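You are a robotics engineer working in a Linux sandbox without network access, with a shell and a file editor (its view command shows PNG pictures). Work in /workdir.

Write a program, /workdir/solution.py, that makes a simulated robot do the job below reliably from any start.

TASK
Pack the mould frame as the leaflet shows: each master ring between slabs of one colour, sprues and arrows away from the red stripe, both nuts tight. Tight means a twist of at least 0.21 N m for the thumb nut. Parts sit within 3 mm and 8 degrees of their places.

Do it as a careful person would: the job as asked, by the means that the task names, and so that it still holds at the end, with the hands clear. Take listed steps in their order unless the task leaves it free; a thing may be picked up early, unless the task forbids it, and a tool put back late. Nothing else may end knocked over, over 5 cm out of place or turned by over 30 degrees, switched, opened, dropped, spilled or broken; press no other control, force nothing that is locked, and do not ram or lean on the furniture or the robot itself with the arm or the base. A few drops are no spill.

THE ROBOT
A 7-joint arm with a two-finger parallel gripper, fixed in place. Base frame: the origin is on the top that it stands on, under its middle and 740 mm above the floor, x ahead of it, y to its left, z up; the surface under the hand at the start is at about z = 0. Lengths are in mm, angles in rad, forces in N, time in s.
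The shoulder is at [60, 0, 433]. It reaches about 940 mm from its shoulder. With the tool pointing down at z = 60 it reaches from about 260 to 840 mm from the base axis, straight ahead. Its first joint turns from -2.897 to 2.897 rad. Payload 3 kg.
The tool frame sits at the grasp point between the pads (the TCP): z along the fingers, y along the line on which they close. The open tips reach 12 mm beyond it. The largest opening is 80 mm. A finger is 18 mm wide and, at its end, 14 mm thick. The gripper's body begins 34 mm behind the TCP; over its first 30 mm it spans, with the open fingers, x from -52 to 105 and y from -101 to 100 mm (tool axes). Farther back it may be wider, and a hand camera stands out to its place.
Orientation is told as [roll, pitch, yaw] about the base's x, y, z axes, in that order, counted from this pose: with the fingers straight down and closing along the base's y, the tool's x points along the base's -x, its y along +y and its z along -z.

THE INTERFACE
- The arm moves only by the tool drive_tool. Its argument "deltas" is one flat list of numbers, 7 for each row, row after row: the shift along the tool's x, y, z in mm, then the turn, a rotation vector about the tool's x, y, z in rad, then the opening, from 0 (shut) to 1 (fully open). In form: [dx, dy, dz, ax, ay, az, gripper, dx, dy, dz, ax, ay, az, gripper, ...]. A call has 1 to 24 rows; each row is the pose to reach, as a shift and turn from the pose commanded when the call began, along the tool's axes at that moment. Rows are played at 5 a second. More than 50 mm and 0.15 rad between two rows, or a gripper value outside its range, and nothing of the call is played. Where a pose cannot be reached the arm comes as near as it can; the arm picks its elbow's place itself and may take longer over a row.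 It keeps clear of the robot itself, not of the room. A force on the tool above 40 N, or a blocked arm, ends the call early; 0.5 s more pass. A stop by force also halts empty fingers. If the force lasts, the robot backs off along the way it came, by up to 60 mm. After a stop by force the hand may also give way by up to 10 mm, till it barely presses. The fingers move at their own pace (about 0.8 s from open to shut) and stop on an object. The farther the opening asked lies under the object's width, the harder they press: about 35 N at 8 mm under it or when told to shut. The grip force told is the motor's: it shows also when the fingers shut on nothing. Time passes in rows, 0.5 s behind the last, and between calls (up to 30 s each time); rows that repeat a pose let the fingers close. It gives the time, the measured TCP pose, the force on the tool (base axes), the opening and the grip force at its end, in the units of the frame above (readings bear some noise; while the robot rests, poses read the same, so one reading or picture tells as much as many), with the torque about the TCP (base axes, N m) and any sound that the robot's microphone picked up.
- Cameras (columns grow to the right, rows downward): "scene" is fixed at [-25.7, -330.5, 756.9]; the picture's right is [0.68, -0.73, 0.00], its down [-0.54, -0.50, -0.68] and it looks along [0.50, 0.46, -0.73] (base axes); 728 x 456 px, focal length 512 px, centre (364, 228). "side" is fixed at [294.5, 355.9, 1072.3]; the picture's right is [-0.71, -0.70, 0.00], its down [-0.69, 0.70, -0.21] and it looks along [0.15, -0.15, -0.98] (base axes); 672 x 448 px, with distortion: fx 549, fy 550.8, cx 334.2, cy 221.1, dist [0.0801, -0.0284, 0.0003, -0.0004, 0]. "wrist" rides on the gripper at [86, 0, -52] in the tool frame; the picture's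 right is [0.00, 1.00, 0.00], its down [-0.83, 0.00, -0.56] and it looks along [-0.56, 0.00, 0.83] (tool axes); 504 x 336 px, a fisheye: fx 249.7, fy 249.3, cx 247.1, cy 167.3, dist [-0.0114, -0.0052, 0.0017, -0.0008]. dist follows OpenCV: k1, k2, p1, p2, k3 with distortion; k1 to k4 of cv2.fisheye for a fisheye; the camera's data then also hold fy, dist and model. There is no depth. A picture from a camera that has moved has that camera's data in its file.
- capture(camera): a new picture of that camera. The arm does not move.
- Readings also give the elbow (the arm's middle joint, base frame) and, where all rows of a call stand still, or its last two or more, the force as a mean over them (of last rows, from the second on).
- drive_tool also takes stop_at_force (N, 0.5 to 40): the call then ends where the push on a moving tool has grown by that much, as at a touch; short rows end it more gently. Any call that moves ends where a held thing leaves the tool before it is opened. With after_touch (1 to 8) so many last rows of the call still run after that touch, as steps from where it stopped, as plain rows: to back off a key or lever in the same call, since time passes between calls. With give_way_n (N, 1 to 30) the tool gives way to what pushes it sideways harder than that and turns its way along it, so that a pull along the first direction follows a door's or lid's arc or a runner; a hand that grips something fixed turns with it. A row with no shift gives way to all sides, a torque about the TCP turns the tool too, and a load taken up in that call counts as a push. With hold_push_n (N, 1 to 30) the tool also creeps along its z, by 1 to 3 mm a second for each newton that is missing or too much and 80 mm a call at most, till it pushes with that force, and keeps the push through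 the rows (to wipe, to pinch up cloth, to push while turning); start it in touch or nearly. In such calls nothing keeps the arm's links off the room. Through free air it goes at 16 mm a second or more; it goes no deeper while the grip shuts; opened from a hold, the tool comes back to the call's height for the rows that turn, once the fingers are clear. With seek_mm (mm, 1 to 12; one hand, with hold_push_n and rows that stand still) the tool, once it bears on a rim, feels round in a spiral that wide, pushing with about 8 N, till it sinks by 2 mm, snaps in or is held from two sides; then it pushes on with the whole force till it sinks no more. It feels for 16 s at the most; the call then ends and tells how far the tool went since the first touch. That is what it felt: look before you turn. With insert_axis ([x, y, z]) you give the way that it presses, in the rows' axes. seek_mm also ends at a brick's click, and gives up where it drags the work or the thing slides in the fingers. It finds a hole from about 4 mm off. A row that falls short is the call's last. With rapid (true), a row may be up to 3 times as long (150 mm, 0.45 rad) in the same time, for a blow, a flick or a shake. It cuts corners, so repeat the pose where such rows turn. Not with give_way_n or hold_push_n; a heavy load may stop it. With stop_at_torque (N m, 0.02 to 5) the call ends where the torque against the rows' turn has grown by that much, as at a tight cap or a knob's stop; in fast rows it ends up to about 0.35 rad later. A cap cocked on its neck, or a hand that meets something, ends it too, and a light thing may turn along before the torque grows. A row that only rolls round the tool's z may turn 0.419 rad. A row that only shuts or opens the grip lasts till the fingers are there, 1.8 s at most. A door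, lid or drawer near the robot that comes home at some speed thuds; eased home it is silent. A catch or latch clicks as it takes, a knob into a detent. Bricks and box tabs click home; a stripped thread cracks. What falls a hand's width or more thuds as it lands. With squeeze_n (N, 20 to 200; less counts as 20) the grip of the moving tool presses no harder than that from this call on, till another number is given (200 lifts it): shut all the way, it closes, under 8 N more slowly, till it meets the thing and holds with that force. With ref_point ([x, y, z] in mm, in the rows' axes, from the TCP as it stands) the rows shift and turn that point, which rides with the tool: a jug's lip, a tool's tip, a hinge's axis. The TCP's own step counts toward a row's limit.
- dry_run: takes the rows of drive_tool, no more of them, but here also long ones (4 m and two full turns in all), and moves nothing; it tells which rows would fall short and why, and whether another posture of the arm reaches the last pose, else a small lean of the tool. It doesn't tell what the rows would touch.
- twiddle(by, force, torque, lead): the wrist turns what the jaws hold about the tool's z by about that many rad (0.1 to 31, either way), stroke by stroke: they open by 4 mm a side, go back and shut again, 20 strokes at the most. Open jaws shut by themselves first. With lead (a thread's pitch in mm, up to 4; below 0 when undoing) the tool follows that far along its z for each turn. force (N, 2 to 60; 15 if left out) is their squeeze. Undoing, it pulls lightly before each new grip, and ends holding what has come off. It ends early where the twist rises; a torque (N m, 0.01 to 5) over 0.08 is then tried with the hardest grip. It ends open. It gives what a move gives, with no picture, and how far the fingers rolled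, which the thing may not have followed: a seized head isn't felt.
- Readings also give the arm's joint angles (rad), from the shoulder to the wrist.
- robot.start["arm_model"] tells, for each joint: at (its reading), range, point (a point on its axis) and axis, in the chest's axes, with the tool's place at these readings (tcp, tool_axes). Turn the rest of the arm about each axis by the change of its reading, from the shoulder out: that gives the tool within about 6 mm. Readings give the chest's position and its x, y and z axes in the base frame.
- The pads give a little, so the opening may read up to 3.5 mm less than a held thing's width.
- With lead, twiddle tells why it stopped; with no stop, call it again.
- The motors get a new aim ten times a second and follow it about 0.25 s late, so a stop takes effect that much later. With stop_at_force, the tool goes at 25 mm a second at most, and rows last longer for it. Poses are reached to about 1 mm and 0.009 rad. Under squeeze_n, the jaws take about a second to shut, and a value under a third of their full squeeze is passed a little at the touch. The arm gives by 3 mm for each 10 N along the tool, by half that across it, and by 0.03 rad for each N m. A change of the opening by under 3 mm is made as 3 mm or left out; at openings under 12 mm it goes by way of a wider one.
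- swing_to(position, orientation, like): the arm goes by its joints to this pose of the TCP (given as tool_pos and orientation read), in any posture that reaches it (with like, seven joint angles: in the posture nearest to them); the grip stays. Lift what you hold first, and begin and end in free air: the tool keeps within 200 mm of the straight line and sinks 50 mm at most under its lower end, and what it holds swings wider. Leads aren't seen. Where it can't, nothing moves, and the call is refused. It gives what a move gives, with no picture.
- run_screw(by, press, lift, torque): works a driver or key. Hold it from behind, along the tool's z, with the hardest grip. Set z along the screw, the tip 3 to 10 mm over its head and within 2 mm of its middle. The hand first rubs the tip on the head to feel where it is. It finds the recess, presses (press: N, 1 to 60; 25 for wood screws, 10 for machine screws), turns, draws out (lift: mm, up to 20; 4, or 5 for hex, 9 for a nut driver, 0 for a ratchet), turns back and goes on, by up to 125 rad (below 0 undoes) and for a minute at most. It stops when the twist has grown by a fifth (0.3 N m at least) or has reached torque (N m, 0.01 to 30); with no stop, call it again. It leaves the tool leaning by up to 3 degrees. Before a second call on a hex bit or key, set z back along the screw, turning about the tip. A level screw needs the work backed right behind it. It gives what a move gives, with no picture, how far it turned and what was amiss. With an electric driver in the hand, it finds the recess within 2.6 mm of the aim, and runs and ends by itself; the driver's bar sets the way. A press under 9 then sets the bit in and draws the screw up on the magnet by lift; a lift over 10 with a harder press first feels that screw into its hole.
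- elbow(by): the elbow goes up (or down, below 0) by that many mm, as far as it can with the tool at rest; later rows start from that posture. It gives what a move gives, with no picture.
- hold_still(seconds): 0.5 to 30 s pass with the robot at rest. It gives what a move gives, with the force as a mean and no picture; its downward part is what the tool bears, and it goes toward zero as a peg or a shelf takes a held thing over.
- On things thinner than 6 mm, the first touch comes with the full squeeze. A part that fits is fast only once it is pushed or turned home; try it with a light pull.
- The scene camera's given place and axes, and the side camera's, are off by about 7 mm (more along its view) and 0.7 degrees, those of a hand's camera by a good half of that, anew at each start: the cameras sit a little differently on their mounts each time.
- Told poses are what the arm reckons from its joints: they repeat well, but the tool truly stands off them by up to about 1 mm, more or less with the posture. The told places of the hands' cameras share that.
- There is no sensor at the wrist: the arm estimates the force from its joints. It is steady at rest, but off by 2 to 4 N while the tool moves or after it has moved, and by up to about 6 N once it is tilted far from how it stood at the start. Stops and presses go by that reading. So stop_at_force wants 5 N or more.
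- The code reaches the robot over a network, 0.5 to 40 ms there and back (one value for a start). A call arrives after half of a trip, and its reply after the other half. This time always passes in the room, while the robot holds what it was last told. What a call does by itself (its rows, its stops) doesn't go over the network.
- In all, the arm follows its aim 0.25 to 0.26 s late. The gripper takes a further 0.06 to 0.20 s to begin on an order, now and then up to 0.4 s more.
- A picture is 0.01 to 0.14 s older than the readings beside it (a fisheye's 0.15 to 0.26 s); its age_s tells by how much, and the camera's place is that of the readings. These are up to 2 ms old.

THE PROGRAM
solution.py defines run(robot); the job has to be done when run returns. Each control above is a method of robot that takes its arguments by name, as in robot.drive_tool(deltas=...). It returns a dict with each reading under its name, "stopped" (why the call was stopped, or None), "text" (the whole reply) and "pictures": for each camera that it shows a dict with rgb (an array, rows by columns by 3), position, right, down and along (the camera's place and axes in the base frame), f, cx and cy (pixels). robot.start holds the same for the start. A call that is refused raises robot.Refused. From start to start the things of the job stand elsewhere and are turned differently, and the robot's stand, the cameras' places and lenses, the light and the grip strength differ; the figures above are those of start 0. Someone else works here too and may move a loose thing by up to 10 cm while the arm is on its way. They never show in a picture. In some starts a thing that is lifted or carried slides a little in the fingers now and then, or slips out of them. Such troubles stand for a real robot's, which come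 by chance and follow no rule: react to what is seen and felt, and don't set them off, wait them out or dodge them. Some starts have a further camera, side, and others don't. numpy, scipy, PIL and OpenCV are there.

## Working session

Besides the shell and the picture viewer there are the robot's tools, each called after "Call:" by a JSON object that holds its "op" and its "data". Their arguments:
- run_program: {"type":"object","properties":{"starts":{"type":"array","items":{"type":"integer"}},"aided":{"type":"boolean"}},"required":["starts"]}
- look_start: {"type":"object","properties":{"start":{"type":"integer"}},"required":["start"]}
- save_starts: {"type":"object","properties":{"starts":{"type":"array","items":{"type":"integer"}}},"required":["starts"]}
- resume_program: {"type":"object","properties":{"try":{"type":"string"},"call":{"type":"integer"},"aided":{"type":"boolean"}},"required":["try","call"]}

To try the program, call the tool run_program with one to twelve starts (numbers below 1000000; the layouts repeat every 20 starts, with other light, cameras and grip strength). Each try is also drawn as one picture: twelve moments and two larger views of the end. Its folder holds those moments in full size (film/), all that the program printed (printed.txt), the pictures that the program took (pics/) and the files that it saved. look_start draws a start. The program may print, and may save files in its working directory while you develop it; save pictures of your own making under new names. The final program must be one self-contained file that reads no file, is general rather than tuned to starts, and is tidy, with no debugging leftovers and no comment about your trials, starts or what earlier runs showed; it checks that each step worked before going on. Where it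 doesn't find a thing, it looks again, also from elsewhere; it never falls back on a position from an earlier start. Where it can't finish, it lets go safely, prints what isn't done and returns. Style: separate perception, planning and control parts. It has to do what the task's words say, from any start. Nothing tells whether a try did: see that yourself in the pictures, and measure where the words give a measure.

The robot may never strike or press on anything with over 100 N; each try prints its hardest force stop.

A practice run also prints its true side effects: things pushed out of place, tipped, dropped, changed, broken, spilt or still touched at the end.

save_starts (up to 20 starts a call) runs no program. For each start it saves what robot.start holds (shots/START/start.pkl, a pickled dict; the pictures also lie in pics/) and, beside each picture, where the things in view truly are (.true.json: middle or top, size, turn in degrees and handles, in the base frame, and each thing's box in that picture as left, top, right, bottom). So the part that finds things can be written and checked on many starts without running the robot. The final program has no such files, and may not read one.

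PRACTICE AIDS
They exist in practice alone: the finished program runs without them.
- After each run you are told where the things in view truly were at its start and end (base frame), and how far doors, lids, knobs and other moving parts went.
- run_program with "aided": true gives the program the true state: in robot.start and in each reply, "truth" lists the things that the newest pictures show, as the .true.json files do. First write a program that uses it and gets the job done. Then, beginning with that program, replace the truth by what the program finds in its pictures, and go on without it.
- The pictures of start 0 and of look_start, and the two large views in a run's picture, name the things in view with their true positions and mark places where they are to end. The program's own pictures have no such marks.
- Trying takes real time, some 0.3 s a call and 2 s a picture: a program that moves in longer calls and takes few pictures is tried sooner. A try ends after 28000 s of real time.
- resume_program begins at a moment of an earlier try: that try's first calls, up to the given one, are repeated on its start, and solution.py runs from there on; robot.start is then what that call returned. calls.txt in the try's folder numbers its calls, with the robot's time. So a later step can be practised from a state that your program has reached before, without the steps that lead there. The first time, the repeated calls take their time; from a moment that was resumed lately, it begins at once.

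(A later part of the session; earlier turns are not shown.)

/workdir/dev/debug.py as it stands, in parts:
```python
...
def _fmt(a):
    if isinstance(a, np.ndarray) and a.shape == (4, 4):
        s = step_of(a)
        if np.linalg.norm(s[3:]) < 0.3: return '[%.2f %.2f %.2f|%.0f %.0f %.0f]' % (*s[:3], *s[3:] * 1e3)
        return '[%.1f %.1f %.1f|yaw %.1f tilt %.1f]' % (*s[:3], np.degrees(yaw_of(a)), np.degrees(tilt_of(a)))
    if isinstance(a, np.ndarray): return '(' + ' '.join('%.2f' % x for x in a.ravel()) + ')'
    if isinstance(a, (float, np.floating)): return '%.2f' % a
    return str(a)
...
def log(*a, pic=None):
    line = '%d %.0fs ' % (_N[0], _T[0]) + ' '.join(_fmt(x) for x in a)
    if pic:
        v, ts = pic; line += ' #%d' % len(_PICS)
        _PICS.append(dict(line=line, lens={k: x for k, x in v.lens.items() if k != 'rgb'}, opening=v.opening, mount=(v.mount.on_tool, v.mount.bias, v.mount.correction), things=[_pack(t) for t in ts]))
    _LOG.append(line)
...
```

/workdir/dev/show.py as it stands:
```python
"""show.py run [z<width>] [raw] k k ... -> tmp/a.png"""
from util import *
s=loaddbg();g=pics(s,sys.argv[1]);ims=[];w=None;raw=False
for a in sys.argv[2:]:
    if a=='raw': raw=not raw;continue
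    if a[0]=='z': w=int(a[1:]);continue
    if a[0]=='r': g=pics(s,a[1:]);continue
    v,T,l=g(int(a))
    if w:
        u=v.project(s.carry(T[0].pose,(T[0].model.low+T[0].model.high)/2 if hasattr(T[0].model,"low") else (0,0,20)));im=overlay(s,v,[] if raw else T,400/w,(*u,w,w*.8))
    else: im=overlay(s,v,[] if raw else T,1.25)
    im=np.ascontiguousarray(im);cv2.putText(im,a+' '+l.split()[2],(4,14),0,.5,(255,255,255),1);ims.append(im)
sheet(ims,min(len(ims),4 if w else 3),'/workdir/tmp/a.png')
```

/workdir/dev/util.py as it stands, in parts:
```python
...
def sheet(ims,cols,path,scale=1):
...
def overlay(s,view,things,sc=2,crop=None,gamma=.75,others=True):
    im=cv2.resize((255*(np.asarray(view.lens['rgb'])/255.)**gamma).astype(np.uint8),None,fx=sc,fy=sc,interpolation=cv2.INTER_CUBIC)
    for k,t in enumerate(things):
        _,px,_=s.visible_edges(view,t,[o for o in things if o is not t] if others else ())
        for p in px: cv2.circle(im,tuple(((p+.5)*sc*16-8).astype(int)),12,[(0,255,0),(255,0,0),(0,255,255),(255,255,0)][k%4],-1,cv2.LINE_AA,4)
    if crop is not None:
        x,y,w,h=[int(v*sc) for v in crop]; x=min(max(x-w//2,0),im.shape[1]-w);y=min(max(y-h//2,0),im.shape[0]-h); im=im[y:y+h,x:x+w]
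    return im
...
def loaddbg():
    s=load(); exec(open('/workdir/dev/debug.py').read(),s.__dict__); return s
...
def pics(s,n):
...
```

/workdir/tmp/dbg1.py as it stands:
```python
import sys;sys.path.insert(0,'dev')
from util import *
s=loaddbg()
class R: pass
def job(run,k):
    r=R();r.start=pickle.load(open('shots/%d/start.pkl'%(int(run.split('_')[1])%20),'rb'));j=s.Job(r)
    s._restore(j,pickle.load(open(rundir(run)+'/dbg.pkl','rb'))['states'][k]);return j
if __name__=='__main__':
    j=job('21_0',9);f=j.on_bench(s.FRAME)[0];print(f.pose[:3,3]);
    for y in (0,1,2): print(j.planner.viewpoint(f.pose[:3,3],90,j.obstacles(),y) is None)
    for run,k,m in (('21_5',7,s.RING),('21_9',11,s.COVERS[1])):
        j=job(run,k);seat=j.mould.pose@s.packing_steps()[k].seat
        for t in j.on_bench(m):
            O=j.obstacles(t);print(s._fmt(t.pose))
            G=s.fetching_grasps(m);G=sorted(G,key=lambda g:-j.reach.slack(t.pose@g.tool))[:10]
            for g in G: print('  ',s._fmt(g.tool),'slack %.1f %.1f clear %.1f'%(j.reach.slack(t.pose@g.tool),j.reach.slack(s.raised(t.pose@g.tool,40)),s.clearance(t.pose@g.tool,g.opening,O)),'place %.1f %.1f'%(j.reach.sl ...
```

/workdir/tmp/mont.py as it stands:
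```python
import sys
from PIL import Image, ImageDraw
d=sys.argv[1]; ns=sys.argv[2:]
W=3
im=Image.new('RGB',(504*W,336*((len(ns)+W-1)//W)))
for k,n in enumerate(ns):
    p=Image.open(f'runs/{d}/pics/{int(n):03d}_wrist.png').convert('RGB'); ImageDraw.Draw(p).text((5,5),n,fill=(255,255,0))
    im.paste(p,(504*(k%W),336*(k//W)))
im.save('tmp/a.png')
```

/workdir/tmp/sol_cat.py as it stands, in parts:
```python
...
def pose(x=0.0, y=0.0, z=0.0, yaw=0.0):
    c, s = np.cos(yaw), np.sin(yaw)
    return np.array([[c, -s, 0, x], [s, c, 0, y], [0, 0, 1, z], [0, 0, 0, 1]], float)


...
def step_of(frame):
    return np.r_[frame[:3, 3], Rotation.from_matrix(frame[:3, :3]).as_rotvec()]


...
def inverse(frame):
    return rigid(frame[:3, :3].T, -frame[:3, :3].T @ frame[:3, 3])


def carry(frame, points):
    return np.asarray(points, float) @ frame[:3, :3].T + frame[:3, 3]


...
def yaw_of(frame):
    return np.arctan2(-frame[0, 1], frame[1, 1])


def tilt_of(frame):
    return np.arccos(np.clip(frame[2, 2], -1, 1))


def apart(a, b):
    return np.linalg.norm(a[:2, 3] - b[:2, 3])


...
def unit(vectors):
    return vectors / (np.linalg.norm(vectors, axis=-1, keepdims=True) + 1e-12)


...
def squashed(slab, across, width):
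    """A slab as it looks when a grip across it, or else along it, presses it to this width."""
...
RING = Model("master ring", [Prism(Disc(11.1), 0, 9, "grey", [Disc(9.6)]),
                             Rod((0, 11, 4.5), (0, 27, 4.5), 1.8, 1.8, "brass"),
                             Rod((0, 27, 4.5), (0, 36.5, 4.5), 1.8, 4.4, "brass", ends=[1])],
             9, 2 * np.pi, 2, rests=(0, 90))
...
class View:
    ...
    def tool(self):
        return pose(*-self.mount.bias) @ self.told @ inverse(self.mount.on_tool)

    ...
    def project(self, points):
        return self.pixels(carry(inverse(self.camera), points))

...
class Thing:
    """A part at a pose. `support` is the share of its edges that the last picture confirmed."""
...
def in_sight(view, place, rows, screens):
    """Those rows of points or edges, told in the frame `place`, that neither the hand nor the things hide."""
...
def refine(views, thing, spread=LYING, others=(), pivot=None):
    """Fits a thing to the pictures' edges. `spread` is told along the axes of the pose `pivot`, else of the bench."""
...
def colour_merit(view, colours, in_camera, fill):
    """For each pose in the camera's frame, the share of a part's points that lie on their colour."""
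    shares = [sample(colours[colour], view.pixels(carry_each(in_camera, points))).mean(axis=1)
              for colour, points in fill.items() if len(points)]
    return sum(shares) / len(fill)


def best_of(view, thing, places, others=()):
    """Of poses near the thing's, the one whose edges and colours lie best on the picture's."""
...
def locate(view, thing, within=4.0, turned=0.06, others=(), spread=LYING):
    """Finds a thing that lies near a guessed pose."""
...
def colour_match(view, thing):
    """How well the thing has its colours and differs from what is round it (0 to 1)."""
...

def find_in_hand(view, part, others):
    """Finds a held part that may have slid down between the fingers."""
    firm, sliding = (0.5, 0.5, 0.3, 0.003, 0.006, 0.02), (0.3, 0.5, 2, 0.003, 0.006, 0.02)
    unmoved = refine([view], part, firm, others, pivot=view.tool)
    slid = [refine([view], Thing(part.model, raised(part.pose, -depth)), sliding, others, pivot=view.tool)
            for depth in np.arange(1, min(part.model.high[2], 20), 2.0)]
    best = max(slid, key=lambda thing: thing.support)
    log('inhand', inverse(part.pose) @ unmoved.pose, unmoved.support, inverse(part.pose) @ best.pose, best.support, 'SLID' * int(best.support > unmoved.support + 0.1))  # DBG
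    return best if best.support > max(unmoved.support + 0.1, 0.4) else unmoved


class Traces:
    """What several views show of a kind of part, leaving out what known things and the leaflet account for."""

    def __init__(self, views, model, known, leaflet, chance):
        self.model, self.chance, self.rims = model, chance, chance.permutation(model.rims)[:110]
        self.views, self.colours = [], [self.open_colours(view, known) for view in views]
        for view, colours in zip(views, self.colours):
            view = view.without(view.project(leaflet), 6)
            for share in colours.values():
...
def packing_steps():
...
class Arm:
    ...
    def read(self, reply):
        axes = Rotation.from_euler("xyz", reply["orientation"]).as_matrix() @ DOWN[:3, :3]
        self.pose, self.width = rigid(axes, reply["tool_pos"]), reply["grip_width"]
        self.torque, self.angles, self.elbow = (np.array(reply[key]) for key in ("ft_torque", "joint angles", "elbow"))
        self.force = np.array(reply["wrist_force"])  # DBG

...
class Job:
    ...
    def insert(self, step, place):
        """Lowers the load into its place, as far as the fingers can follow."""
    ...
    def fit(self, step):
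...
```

```bash
cd /workdir && cat > dev/handset.py <<'E'
"""collects (view, part-before-fit, mould) for first align after each shut -> tmp/hand.pkl ; and placed views -> tmp/placed.pkl"""
from util import *
import os
s=loaddbg();H=[];P=[]
for d in sorted(glob.glob('/workdir/runs/*/dbg.pkl')):
    run=d.split('/')[3]
    if int(run[:3])<23: continue
    key=run[:3]+'_'+run.split('start')[1]
    try: g=pics(s,key)
    except Exception as e: print(run,e);continue
    shut=None
    for k,l in enumerate(g.lines):
        w=l.split()[2]
        try:
            if w=='shut': shut=g(k)
            elif w=='align' and shut:
                v,T,_=g(k);v0,T0,l0=shut;shut=None
                if T0[0].model is not T[0].model: continue
                H.append((key,k,T0[0].model.name,s.inverse(v0.tool)@T0[0].pose,float(l0.split()[3])))
            elif w=='placed': P.append((key,k,g(k)[1][0].model.name))
        except Exception as e: print(run,k,repr(e)[:50]);break
pickle.dump((H,P),open('/workdir/tmp/hand.pkl','wb'));print(len(H),len(P))
E
time python3 dev/handset.py | tail -5
```

```text
724 689
real	0m32.818s
user	0m28.267s
sys	0m1.877s
```

```bash
cd /workdir && cat > tmp/ringyaw.py <<'E'
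from dbg1 import *
H,P=pickle.load(open('tmp/hand.pkl','rb'));G={}
def get(key,k):
    if key not in G: G.clear();G[key]=pics(s,key)
    return G[key](k)
Y=[]
for key,k,name,load,w in H:
    if name!='master ring': continue
    v,T,_=get(key,k);part=s.Thing(s.RING,v.tool@load)
    b=s.best_of(v,part,[part.pose@s.pose(yaw=y) for y in np.arange(-.6,.61,.02)],[T[1]])
    y=s.step_of(s.inverse(part.pose)@b.pose)[5];Y.append(y)
    if abs(y)>.05:
        f=s.refine([v],b,(0.5, 0.5, 0.3, 0.003, 0.006, 0.02),[T[1]],pivot=v.tool)
        print(key,k,'%.2f'%y,'%.2f %.2f'%(T[0].support,f.support),s._fmt(s.inverse(load)))
print(len(Y),np.histogram(Y,np.arange(-.11,.12,.02))[0])
E
python3 tmp/ringyaw.py
```

```text
028_0 150 0.06 0.61 0.60 [-0.3 -0.2 14.0|yaw 55.2 tilt 179.9]
030_7 106 0.06 0.72 0.62 [-0.6 -0.5 13.5|yaw 55.4 tilt 179.9]
031_20 137 -0.14 0.67 0.63 [0.0 -0.2 13.8|yaw 124.6 tilt 179.9]
031_22 110 -0.12 0.65 0.62 [-0.4 0.3 14.1|yaw 124.9 tilt 179.9]
034_44 71 0.06 0.65 0.69 [0.3 -0.6 13.9|yaw 124.9 tilt 179.8]
059_2004 44 0.12 0.65 0.81 [0.0 0.1 13.6|yaw 89.0 tilt 179.9]
059_3083 68 -0.12 0.43 0.58 [-0.0 -0.0 14.0|yaw 90.3 tilt 179.9]
127 [ 0  0  0  1 14 95  7  3  3  0  0]
```

```bash
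cd /workdir && grep -h -A3 "#137$" runs/031_start20/log.txt | cut -c1-120; grep -h -A3 "#110$" runs/031_start22/log.txt| cut -c1-120; python3 dev/show.py 31_20 z130 136 137 138 r31_22 109 110 111 r28_0 150 r34_44 71; sed -n '/^26[5-9] /p;/^270 /p' runs/059_start2004/replies.txt | sed 's/ q \[.*//' | cut -c1-200;sed -n '/^31[4-9] /p' runs/059_start3083/replies.txt | sed 's/ q \[.*//' | cut -c1-200; sed -n '/^39[0-9] /p;/^40[01] /p' runs/059_start3081/replies.txt | sed 's/ q \[.*//' | cut -c1-200
```

```text
522 878s align [0.32 0.10 -0.49|-3 1 5] mould [0.19 0.24 -0.54|2 2 1] 0.63 #137
528 885s sunk 0.70 (2.00 0.30 0.60)
534 892s placed [0.36 0.04 -0.06|-1 -0 -5] 0.87 0.84 #138
534 892s == step 9 window frame real 1171
432 694s align [-0.24 0.05 -0.67|1 2 -7] mould [0.08 -0.38 -0.30|2 5 2] 0.59 #110
439 703s caught 0.00 1.47 [0.18 -0.01 -1.47|1 -1 2] (-0.80 2.00 4.50) (-0.34 -0.14 0.16)
440 706s sunk 0.37 (0.20 1.60 -0.60)
446 712s placed [-0.50 1.24 0.07|-0 0 -3] 0.74 0.80 #111
265 drive_tool {} rows 3 t 378.5 p [437.6, 257.3, 13.8] o [0.0, 0.002, -2.52] F [-0.8, -2.1, 0.8] M [0.28, -0.04, 0.03] g 22.0 40.0
267 drive_tool {} rows 2 t 379.5 p [437.7, 257.7, 33.6] o [0.0, 0.002, -2.518] F [-0.4, -2.9, -1.2] M [0.3, 0.01, -0.16] g 22.0 39.5
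268 drive_tool {} rows 21 t 384.4 p [490.5, 178.5, 51.5] o [0.0, 0.005, 1.079] F [0.8, -2.4, -0.1] M [0.13, 0.11, -0.08] g 21.7 39.9
269 drive_tool {} rows 17 t 388.4 p [527.3, 122.5, 51.8] o [-0.003, 0.0, -0.803] F [-0.6, -3.7, 0.0] M [0.38, -0.01, -0.06] g 21.7 40.0
314 drive_tool {} rows 3 t 494.4 p [495.6, -152.0, 14.1] o [0.0, 0.0, 2.509] F [-2.1, 0.2, -2.0] M [-0.2, -0.23, 0.1] g 22.0 27.9
316 drive_tool {} rows 2 t 495.4 p [495.5, -152.1, 33.8] o [0.0, 0.0, 2.509] F [-0.2, 1.3, 1.0] M [-0.27, -0.04, -0.01] g 22.0 27.5
317 drive_tool {} rows 24 t 500.8 p [477.4, -194.5, 55.4] o [-0.001, -0.002, 0.429] F [-1.7, 1.2, -0.1] M [-0.3, -0.14, -0.05] g 22.0 28.2
318 drive_tool {} rows 24 t 506.2 p [459.8, -235.9, 52.3] o [0.003, 0.0, -1.567] F [-2.8, 0.5, -0.7] M [-0.24, -0.27, 0.13] g 22.0 27.9
319 drive_tool {} rows 1 t 506.9 p [459.9, -235.9, 52.4] o [0.003, 0.0, -1.567] F [-2.8, 0.6, -0.9] M [-0.25, -0.26, 0.13] g 22.0 28.4
390 drive_tool {} rows 20 t 551.7 p [538.6, 194.2, 66.9] o [0.005, -0.004, 0.793] F [-0.4, -0.2, 0.1] M [-0.09, -0.19, -0.1] g 58.1 34.2
392 drive_tool {} rows 4 t 553.5 p [538.9, 194.3, 56.7] o [0.005, -0.003, 0.784] F [-0.9, -1.2, 0.7] M [0.1, -0.12, 0.1] g 58.1 33.3
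393 drive_tool {} rows 4 t 554.8 p [539.0, 194.3, 56.7] o [0.005, -0.003, 0.784] F [-0.8, -0.7, -0.3] M [0.08, -0.07, -0.02] g 58.1 34.6
394 drive_tool {} rows 4 t 556.1 p [538.7, 195.1, 56.9] o [0.005, -0.003, 0.784] F [-0.3, -1.6, 0.8] M [0.15, -0.08, -0.06] g 58.1 33.9
395 drive_tool {} rows 4 t 557.5 p [538.9, 194.7, 57.2] o [0.005, -0.003, 0.784] F [0.2, -1.0, 0.4] M [0.12, 0.03, -0.08] g 58.1 34.1
396 drive_tool {} rows 2 t 558.4 p [538.7, 194.7, 56.2] o [0.005, -0.003, 0.784] F [-0.2, -1.2, 0.8] M [0.06, -0.07, 0.02] g 58.1 33.7
397 drive_tool {} rows 2 t 559.3 p [538.8, 194.8, 53.8] o [0.005, -0.003, 0.784] F [0.2, -1.6, 1.0] M [0.2, 0.0, 0.01] g 58.1 34.6
398 drive_tool {} rows 2 t 560.2 p [539.1, 194.7, 52.7] o [0.007, -0.005, 0.784] F [-0.2, -2.3, 2.4] M [0.19, 0.08, 0.12] g 58.1 34.3
399 drive_tool {} rows 2 t 561.1 p [539.1, 194.6, 52.6] o [0.009, -0.007, 0.785] F [-1.3, -3.4, 6.1] M [0.3, 0.1, 0.16] g 58.1 33.5
400 drive_tool {} rows 13 t 562.9 p [537.7, 195.1, 50.8] o [0.005, -0.003, 0.782] F [-0.3, -1.6, -0.2] M [-0.02, -0.12, 0.12] g 58.1 33.9
```

View /workdir/tmp/a.png

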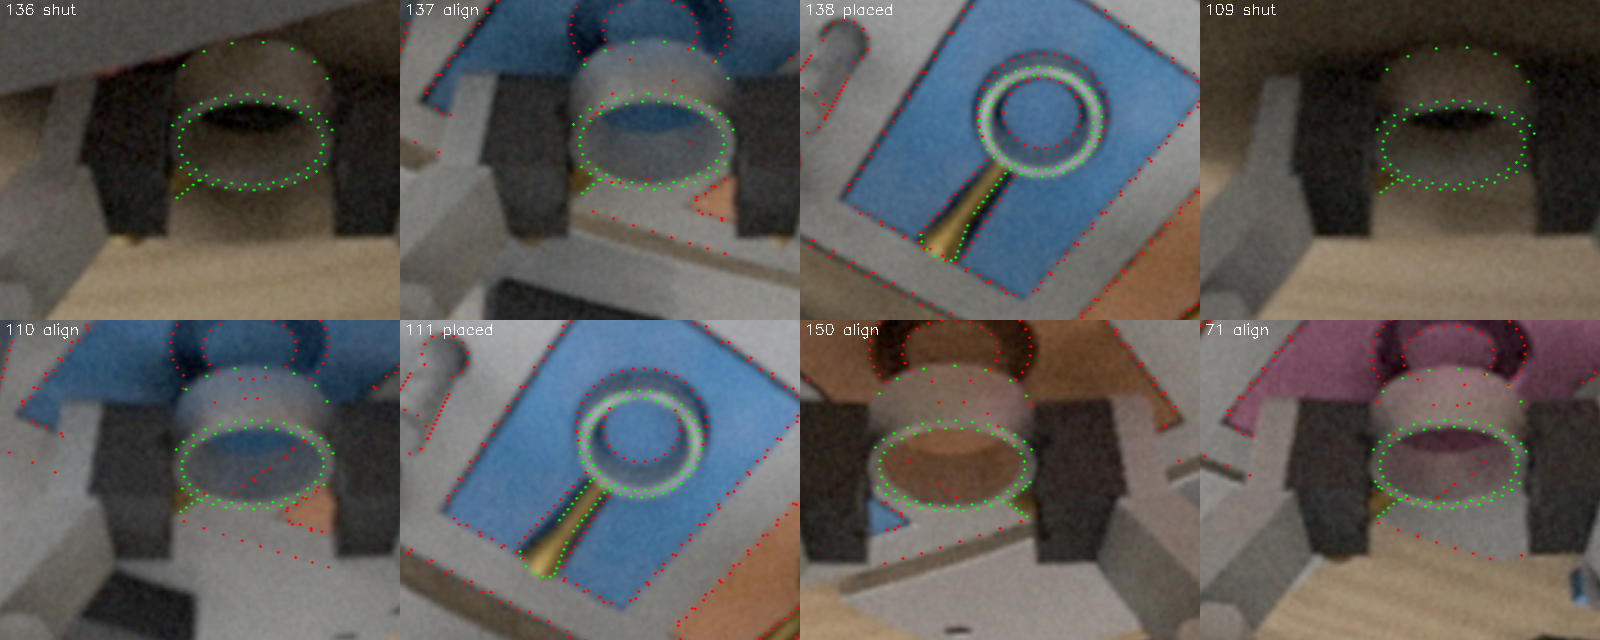

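```bash
cd /workdir && cat > tmp/pinslide.py <<'E'
from dbg1 import *
H,P=pickle.load(open('tmp/hand.pkl','rb'));G={}
def get(key,k):
    if key not in G: G.clear();G[key]=pics(s,key)
    return G[key](k)
firm, sliding = (0.5, 0.5, 0.3, 0.003, 0.006, 0.02), (0.3, 0.5, 2, 0.003, 0.006, 0.02)
def col(v,t):
    fill={c:s.in_sight(v,t.pose,p,()) for c,p in t.model.fill.items()}
    return s.colour_merit(v,v.colours,(s.inverse(v.camera)@t.pose)[None],fill)[0]
for key,k,name,load,w in H:
    if name!='guide pin': continue
    v,T,_=get(key,k);part=s.Thing(s.PIN,v.tool@load)
    F=[s.refine([v],part,firm,[T[1]],pivot=v.tool)]+[s.refine([v],s.Thing(s.PIN,s.pose(*d*v.tool[:3,2])@part.pose),sliding,[T[1]],pivot=v.tool) for d in np.arange(1,20,2.)]
    S=np.array([f.support for f in F]);C=np.array([col(v,f) for f in F])
    if S[0]<.58 or S[2:].max()>S[0]-.02: print(key,k,'lean %d'%(180-np.degrees(s.tilt_of(v.tool))),(S*100).astype(int),(C*100).astype(int))
E
python3 tmp/pinslide.py
```

```text
023_14 9 lean 0 [57 57 44 38 36 27 33 33 33 33 40] [97 97 92 87 86 72 61 61 56 56 51]
023_15 9 lean 0 [55 55 37 40 25 24 36 30 31 27 35] [95 96 89 89 81 77 71 65 61 57 53]
026_0 19 lean 0 [55 57 40 36 41 21 23 19 24 29 27] [97 97 83 78 78 68 62 62 59 53 50]
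027_12 9 lean 0 [45 45 67 64 63 61 59 54 54 52 50] [90 90 98 97 97 93 77 71 66 66 64]
028_0 15 lean 0 [53 53 38 22 22 30 18 20 22 30 31] [91 90 86 82 82 61 62 59 55 56 50]
030_0 14 lean 0 [42 47 26 29 30 25 35 26 32 36 31] [95 94 89 87 75 73 64 61 59 59 56]
031_20 26 lean 0 [55 59 39 36 30 33 29 25 31 30 28] [99 99 89 84 83 84 61 61 57 57 52]
031_22 20 lean 0 [49 49 33 35 34 19 20 18 21 22 24] [97 97 97 88 87 75 68 62 59 57 54]
031_33 9 lean 0 [40 52 45 43 40 43 66 66 57 57 52] [67 72 74 76 82 86 93 93 89 89 77]
034_55 37 lean 0 [57 55 34 32 32 16 21 20 24 34 28] [95 95 89 81 81 72 61 59 57 54 50]
059_2004 9 lean 0 [56 51 24 31 24 23 19 15 19 25 27] [97 96 87 83 79 68 60 61 57 58 51]
059_3083 19 lean 0 [53 51 34 21 29 26 17 17 18 22 20] [95 95 82 75 73 73 60 57 50 46 42]
059_388 14 lean 17 [30 43 56 57 52 78 72 74 71 72 69] [57 58 71 77 79 81 82 88 86 82 76]
```

```bash
cd /workdir && cat > tmp/ringyaw.py <<'E'
from dbg1 import *
H,P=pickle.load(open('tmp/hand.pkl','rb'));G={}
def get(key,k):
    if key not in G: G.clear();G[key]=pics(s,key)
    return G[key](k)
firm, sliding = (0.5, 0.5, 0.3, 0.003, 0.006, 0.02), (0.3, 0.5, 2, 0.003, 0.006, 0.02)
def col(v,t):
    fill={c:s.in_sight(v,t.pose,p,()) for c,p in t.model.fill.items()}
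    return np.sum(s.colour_merit(v,v.colours,(s.inverse(v.camera)@t.pose)[None],fill))
import collections;sk=collections.Counter()
for key,k,name,load,w in H:
    if name!='master ring': continue
    v,T,_=get(key,k);part=s.Thing(s.RING,v.tool@load);yaw=np.degrees(s.yaw_of(s.inverse(load)));sk[(int(round(yaw/17.2-.23*np.sign(yaw))),w)]+=1
    F=[s.refine([v],part,firm,[T[1]],pivot=v.tool)]+[s.refine([v],s.Thing(s.RING,part.pose@s.pose(yaw=y)),firm,[T[1]],pivot=v.tool) for y in (-.24,-.18,-.12,-.06,.06,.12,.18,.24)]
    S=np.array([f.support for f in F]);C=np.array([col(v,f) for f in F]);Y=np.array([s.step_of(s.inverse(part.pose)@f.pose)[5] for f in F])
    b=(S+C).argmax()
    if abs(Y[b]-Y[0])>.035: print(key,k,'%d'%yaw,'dy %.2f dS %.2f dC %.2f'%(Y[b]-Y[0],S[b]-S[0],C[b]-C[0]))
print(sorted(sk.items()))
print('placed');Y=[];Z=[]
for key,k,name in P:
    if name!='master ring': continue
    v,T,_=get(key,k);m=T[1]
    seat=min((m.pose@st.seat for st in s.packing_steps()[6:9]),key=lambda p:s.apart(p,T[0].pose))
    f=s.locate(v,s.Thing(s.RING,seat),0,.3,[m],(1, 1, 0.3, 0.005, 0.005, 0.05))
    y=s.step_of(s.inverse(seat)@f.pose)[5];Y.append(y);c=s.colour_match(v,T[0]);Z.append(c)
    if abs(y)>.04 or c<.6: print(key,k,'%.2f'%y,'%.2f %.2f'%(T[0].support,f.support),'%.2f %.2f'%(c,s.colour_match(v,f)))
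print(len(Y),np.percentile(Y,[2,10,50,90,98]),np.percentile(Z,[2,10,50]))
E
python3 tmp/ringyaw.py
```

```text
028_0 150 55 dy 0.11 dS 0.03 dC 0.06
030_7 106 55 dy 0.12 dS -0.06 dC 0.06
031_20 137 124 dy 0.05 dS -0.07 dC 0.20
031_22 110 124 dy -0.12 dS -0.03 dC 0.12
031_33 89 125 dy 0.11 dS -0.08 dC 0.14
031_33 104 123 dy -0.10 dS 0.03 dC 0.14
034_45 131 124 dy 0.07 dS -0.07 dC 0.20
034_55 149 124 dy 0.05 dS -0.09 dC 0.20
059_2004 39 124 dy 0.05 dS -0.08 dC 0.11
059_2004 44 89 dy 0.15 dS 0.16 dC 0.33
059_3083 68 90 dy -0.15 dS 0.17 dC 0.36
[((-6, 21.4), 1), ((-6, 21.5), 1), ((-6, 21.6), 1), ((-5, 22.0), 4), ((-4, 21.4), 3), ((-4, 21.5), 3), ((-4, 21.6), 12), ((-4, 21.7), 2), ((-4, 21.8), 4), ((-3, 21.8), 1), ((-3, 22.0), 6), ((-3, 22.1), 7), ((-3, 22.2), 2), ((3, 22.0), 4), ((3, 22.1), 1), ((3, 22.2), 1), ((4, 21.5), 3), ((4, 21.6), 9), ((4, 21.7), 3), ((4, 21.8), 5), ((5, 22.0), 8), ((5, 22.1), 13), ((5, 22.2), 3), ((5, 22.4), 1), ((6, 21.3), 1), ((6, 21.4), 1), ((6, 21.5), 3), ((6, 21.6), 6), ((6, 21.7), 4), ((6, 21.8), 5), ((6, 21.9), 1), ((7, 21.8), 2), ((7, 22.0), 4), ((7, 22.1), 2)]
placed
023_13 45 -0.00 0.87 0.86 0.58 0.57
023_16 45 -0.08 0.85 0.85 0.74 0.74
023_17 57 -0.04 0.85 0.85 0.76 0.76
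023_18 72 -0.06 0.74 0.77 0.88 0.86
023_19 59 -0.06 0.84 0.85 0.72 0.71
023_19 64 -0.04 0.83 0.83 0.82 0.82
023_28 48 0.01 0.63 0.64 0.49 0.49
023_31 45 -0.01 0.85 0.85 0.58 0.58
027_1 57 0.06 0.93 0.90 0.66 0.66
027_14 45 -0.06 0.84 0.79 0.72 0.71
027_3 45 -0.05 0.83 0.83 0.76 0.76
028_0 124 -0.07 0.30 0.37 -0.09 -0.09
028_0 140 -0.07 0.28 0.33 -0.09 -0.09
028_7 83 0.10 0.32 0.37 -0.12 -0.09
028_7 94 -0.04 0.91 0.82 0.77 0.77
030_13 87 -0.07 0.87 0.84 0.75 0.75
030_13 102 -0.04 0.86 0.86 0.72 0.72
031_20 133 0.04 0.84 0.83 0.77 0.77
031_22 90 0.00 0.62 0.61 0.59 0.59
031_28 82 -0.01 0.70 0.70 0.47 0.47
031_28 108 0.05 0.75 0.83 0.75 0.83
031_3 137 -0.05 0.85 0.82 0.80 0.79
031_33 90 -0.06 0.94 0.88 0.72 0.71
031_37 85 -0.04 0.84 0.84 0.78 0.78
033_3 21 -0.06 0.89 0.82 0.76 0.76
034_41 78 -0.06 0.87 0.80 0.76 0.76
034_44 77 -0.06 0.81 0.82 0.69 0.69
034_47 64 0.05 0.93 0.92 0.76 0.76
034_55 138 -0.01 0.82 0.82 0.55 0.55
059_2004 45 0.16 0.71 0.73 0.47 0.81
059_248 48 0.00 0.78 0.78 0.54 0.54
059_3016 50 -0.06 0.78 0.78 0.86 0.86
059_3027 45 -0.07 0.85 0.89 0.73 0.72
059_3081 48 -0.08 0.90 0.89 0.69 0.68
059_3083 69 -0.19 0.57 0.61 0.40 0.76
059_88 48 0.00 0.78 0.78 0.59 0.59
130 [-0.07 -0.06 -0.    0.03  0.06] [0.19 0.64 0.81]
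```

```bash
cd /workdir && cat dev/ed.py && cp -r src tmp/src_v9 && cat > tmp/e1.py <<'E'
import sys;sys.path.insert(0,'dev')
from ed import *
t=open(P).read()
a=t.index('def find_in_hand');b=t.index('class Traces')
t=t[:a]+'''def find_in_hand(view, part, others):
    """Finds a held part that may have slid along the fingers or, if it is a ring, turned between them."""
    def merit(fit):
        fill = {colour: in_sight(view, fit.pose, spots, ()) for colour, spots in part.model.fill.items()}
        return fit.support + np.sum(colour_merit(view, view.colours, inverse(view.camera) @ fit.pose[None], fill)) / 2

    firm, sliding = (0.5, 0.5, 0.3, 0.003, 0.006, 0.02), (0.3, 0.5, 2, 0.003, 0.006, 0.02)
    unmoved = refine([view], part, firm, others, view.tool)
    places = [pose(*depth * view.tool[:3, 2]) @ part.pose for depth in np.arange(1, min(part.model.high[2], 20), 2)]
    if part.model is RING:
        places += [part.pose @ pose(yaw=yaw) for yaw in np.linspace(-0.33, 0.33, 12)]
    best = max((refine([view], Thing(part.model, place), sliding, others, view.tool) for place in places), key=merit)
    log('inhand', inverse(part.pose) @ unmoved.pose, unmoved.support, inverse(part.pose) @ best.pose, best.support, 'SLID' * int(merit(best) > merit(unmoved) + 0.13))  # DBG
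    return best if best.support > 0.4 and merit(best) > merit(unmoved) + 0.13 else unmoved


'''+t[b:]
open(P,'w').write(t)
E
python3 tmp/e1.py; cat > tmp/handall.py <<'E'
from dbg1 import *
H,P=pickle.load(open('tmp/hand.pkl','rb'));G={}
def get(key,k):
    if key not in G: G.clear();G[key]=pics(s,key)
    return G[key](k)
for key,k,name,load,w in H[int(sys.argv[1])::2]:
    v,T,_=get(key,k);m=T[0].model
    if m in s.SLABS and w>30: m=s.squashed(m,w<50,w)
    part=s.Thing(m,v.tool@load);f=s.find_in_hand(v,part,[T[1]])
    d=s.step_of(s.inverse(T[0].pose)@f.pose)
    if np.abs(d[:3]).max()>.6 or (m.period and abs(d[5])>.03): print(key,k,name,'old',s._fmt(s.inverse(part.pose)@T[0].pose),'%.2f'%T[0].support,'new',s._fmt(s.inverse(part.pose)@f.pose),'%.2f'%f.support,flush=True)
E
(python3 tmp/handall.py 0 > tmp/h0.txt 2>&1 &  python3 tmp/handall.py 1 > tmp/h1.txt 2>&1; wait); sort tmp/h0.txt tmp/h1.txt
```

```text
def sub(p,a,b,cnt=1):
    s=open(p).read();assert a in s,(p,a);open(p,'w').write(s.replace(a,b) if cnt==0 else s.replace(a,b,cnt))
def between(p,a,b,new):
    s=open(p).read();i=s.index(a);j=s.index(b,i) if b else len(s);open(p,'w').write(s[:i]+new+s[j:])
H,M,P,L,C,J=['/workdir/src/'+n+'.py' for n in ('00_head','10_models','20_perception','30_planning','40_control','50_job')]
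059_2004 44 master ring old [0.11 -0.01 -0.03|-1 -0 -27] 0.65 new [0.03 -0.14 -0.05|-9 0 117] 0.81
059_3083 68 master ring old [-0.08 0.05 -0.14|-6 0 28] 0.43 new [0.02 -0.09 -0.32|-12 -0 -111] 0.61
059_388 14 guide pin old [-0.36 -0.24 -2.52|-0 1 -0] 0.47 new [2.89 -0.69 -8.22|0 -2 0] 0.78
```

```bash
cd /workdir && cat > tmp/x.py <<'E'
from dbg1 import *
H,P=pickle.load(open('tmp/hand.pkl','rb'))
key,k,name,load,w=[h for h in H if h[:2]==('059_388',14)][0]
v,T,_=pics(s,key)(k);part=s.Thing(s.PIN,v.tool@load);ims=[]
u=v.project(part.middle)
for d in (7,9,11,13,15,17):
    f=s.refine([v],s.Thing(s.PIN,s.pose(*d*v.tool[:3,2])@part.pose),(0.3, 0.5, 2, 0.003, 0.006, 0.02),[T[1]],pivot=v.tool)
    print(d,s._fmt(s.inverse(part.pose)@f.pose),f.support)
    ims.append(overlay(s,v,[f],6,(u[0],u[1]-12,44,110)))
sheet(ims,6,'tmp/a.png')
E
python3 tmp/x.py
```

```text
7 [2.31 -0.38 -6.70|1 -1 0] 0.52021354
9 [2.89 -0.69 -8.22|0 -2 0] 0.78216225
11 [3.38 -1.00 -10.43|0 -1 0] 0.7216259
13 [4.04 -1.41 -12.34|-0 -3 0] 0.7498878
15 [4.30 -1.54 -13.56|0 -1 0] 0.7145234
17 [4.82 -1.87 -15.48|0 -1 0] 0.7243999
```

View /workdir/tmp/a.png

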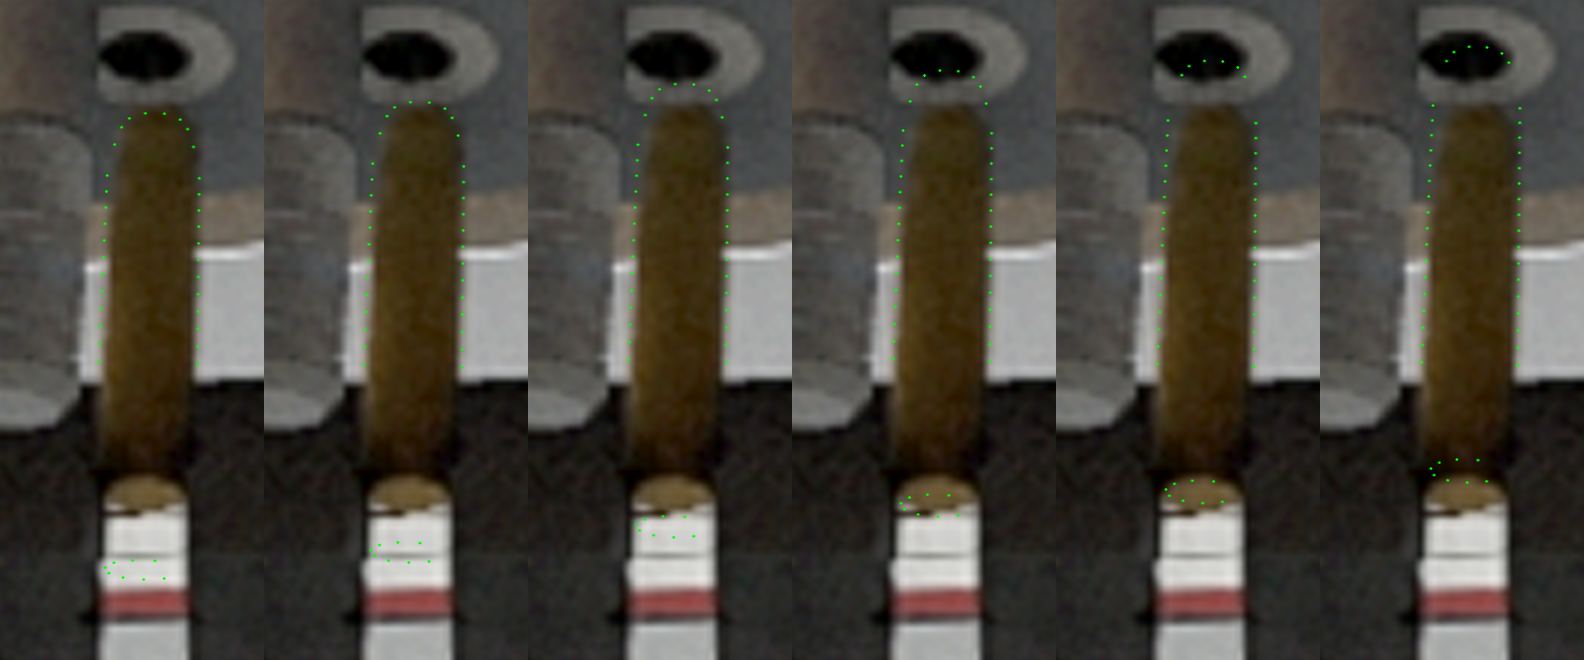

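```bash
cd /workdir && cat > tmp/x.py <<'E'
from dbg1 import *
H,P=pickle.load(open('tmp/hand.pkl','rb'))
key,k,name,load,w=[h for h in H if h[:2]==('059_388',14)][0]
v,T,_=pics(s,key)(k)
eye=(s.inverse(v.tool)@v.camera)[:3,3]
f0,t0=s.carry(load,(0,0,0)),s.carry(load,(0,0,38));print('eye',eye,'foot',f0,'top',t0,'down',-v.tool[2,:3])
f,t=f0+[0,0,8.7],t0+[0,0,13.9]
for a in np.arange(-2,12,1.):
    F=f+a*s.unit(f-eye);b=np.linspace(-15,15,601);Tt=t+b[:,None]*s.unit(t-eye);e=np.linalg.norm(Tt-F,axis=1)-38
    I=np.flatnonzero(e[1:]*e[:-1]<0)
    print(a,'foot',F,'below tcp %.1f'%(F@-v.tool[2,:3]),[(Tt[i],'%.1f'%np.degrees(np.arctan2(*(F-Tt[i])[[0,2]]))) for i in I])
E
python3 tmp/x.py; python3 tmp/mont.py 052_start2004 $(ls runs/052_start2004/pics | grep wrist.png | sed 's/_.*//' | sort -n | awk '$1>=50 && $1<=200' | head -18)
```

```text
eye [ 91.27   5.41 -58.15] foot [ 9.57 -0.54 31.08] top [-2.01 -0.62 -5.12] down [0.3  0.   0.95]
-2.0 foot [10.85 -0.44 38.24] below tcp 39.7 [(array([9.87, 0.15, 0.25]), '1.5')]
-1.0 foot [10.21 -0.49 39.01] below tcp 40.3 [(array([8.82, 0.08, 1.01]), '2.1')]
0.0 foot [ 9.57 -0.54 39.78] below tcp 40.8 [(array([7.72, 0.01, 1.8 ]), '2.8')]
1.0 foot [ 8.93 -0.58 40.54] below tcp 41.3 [(array([ 6.59, -0.07,  2.61]), '3.5')]
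2.0 foot [ 8.29 -0.63 41.31] below tcp 41.9 [(array([ 5.49, -0.14,  3.4 ]), '4.2')]
3.0 foot [ 7.65 -0.68 42.08] below tcp 42.4 [(array([ 4.36, -0.21,  4.21]), '5.0')]
4.0 foot [ 7.01 -0.72 42.84] below tcp 42.9 [(array([ 3.22, -0.28,  5.03]), '5.7')]
5.0 foot [ 6.37 -0.77 43.61] below tcp 43.5 [(array([ 2.09, -0.36,  5.84]), '6.5')]
6.0 foot [ 5.73 -0.82 44.38] below tcp 44.0 [(array([ 0.95, -0.43,  6.66]), '7.2')]
7.0 foot [ 5.09 -0.86 45.14] below tcp 44.5 [(array([-0.23, -0.51,  7.5 ]), '8.0')]
8.0 foot [ 4.45 -0.91 45.91] below tcp 45.1 [(array([-1.4 , -0.58,  8.35]), '8.9')]
9.0 foot [ 3.81 -0.96 46.68] below tcp 45.6 [(array([-2.62, -0.66,  9.22]), '9.7')]
10.0 foot [ 3.17 -1.   47.45] below tcp 46.2 [(array([-3.84, -0.74, 10.09]), '10.6')]
11.0 foot [ 2.53 -1.05 48.21] below tcp 46.7 [(array([-5.05, -0.82, 10.97]), '11.5')]
```

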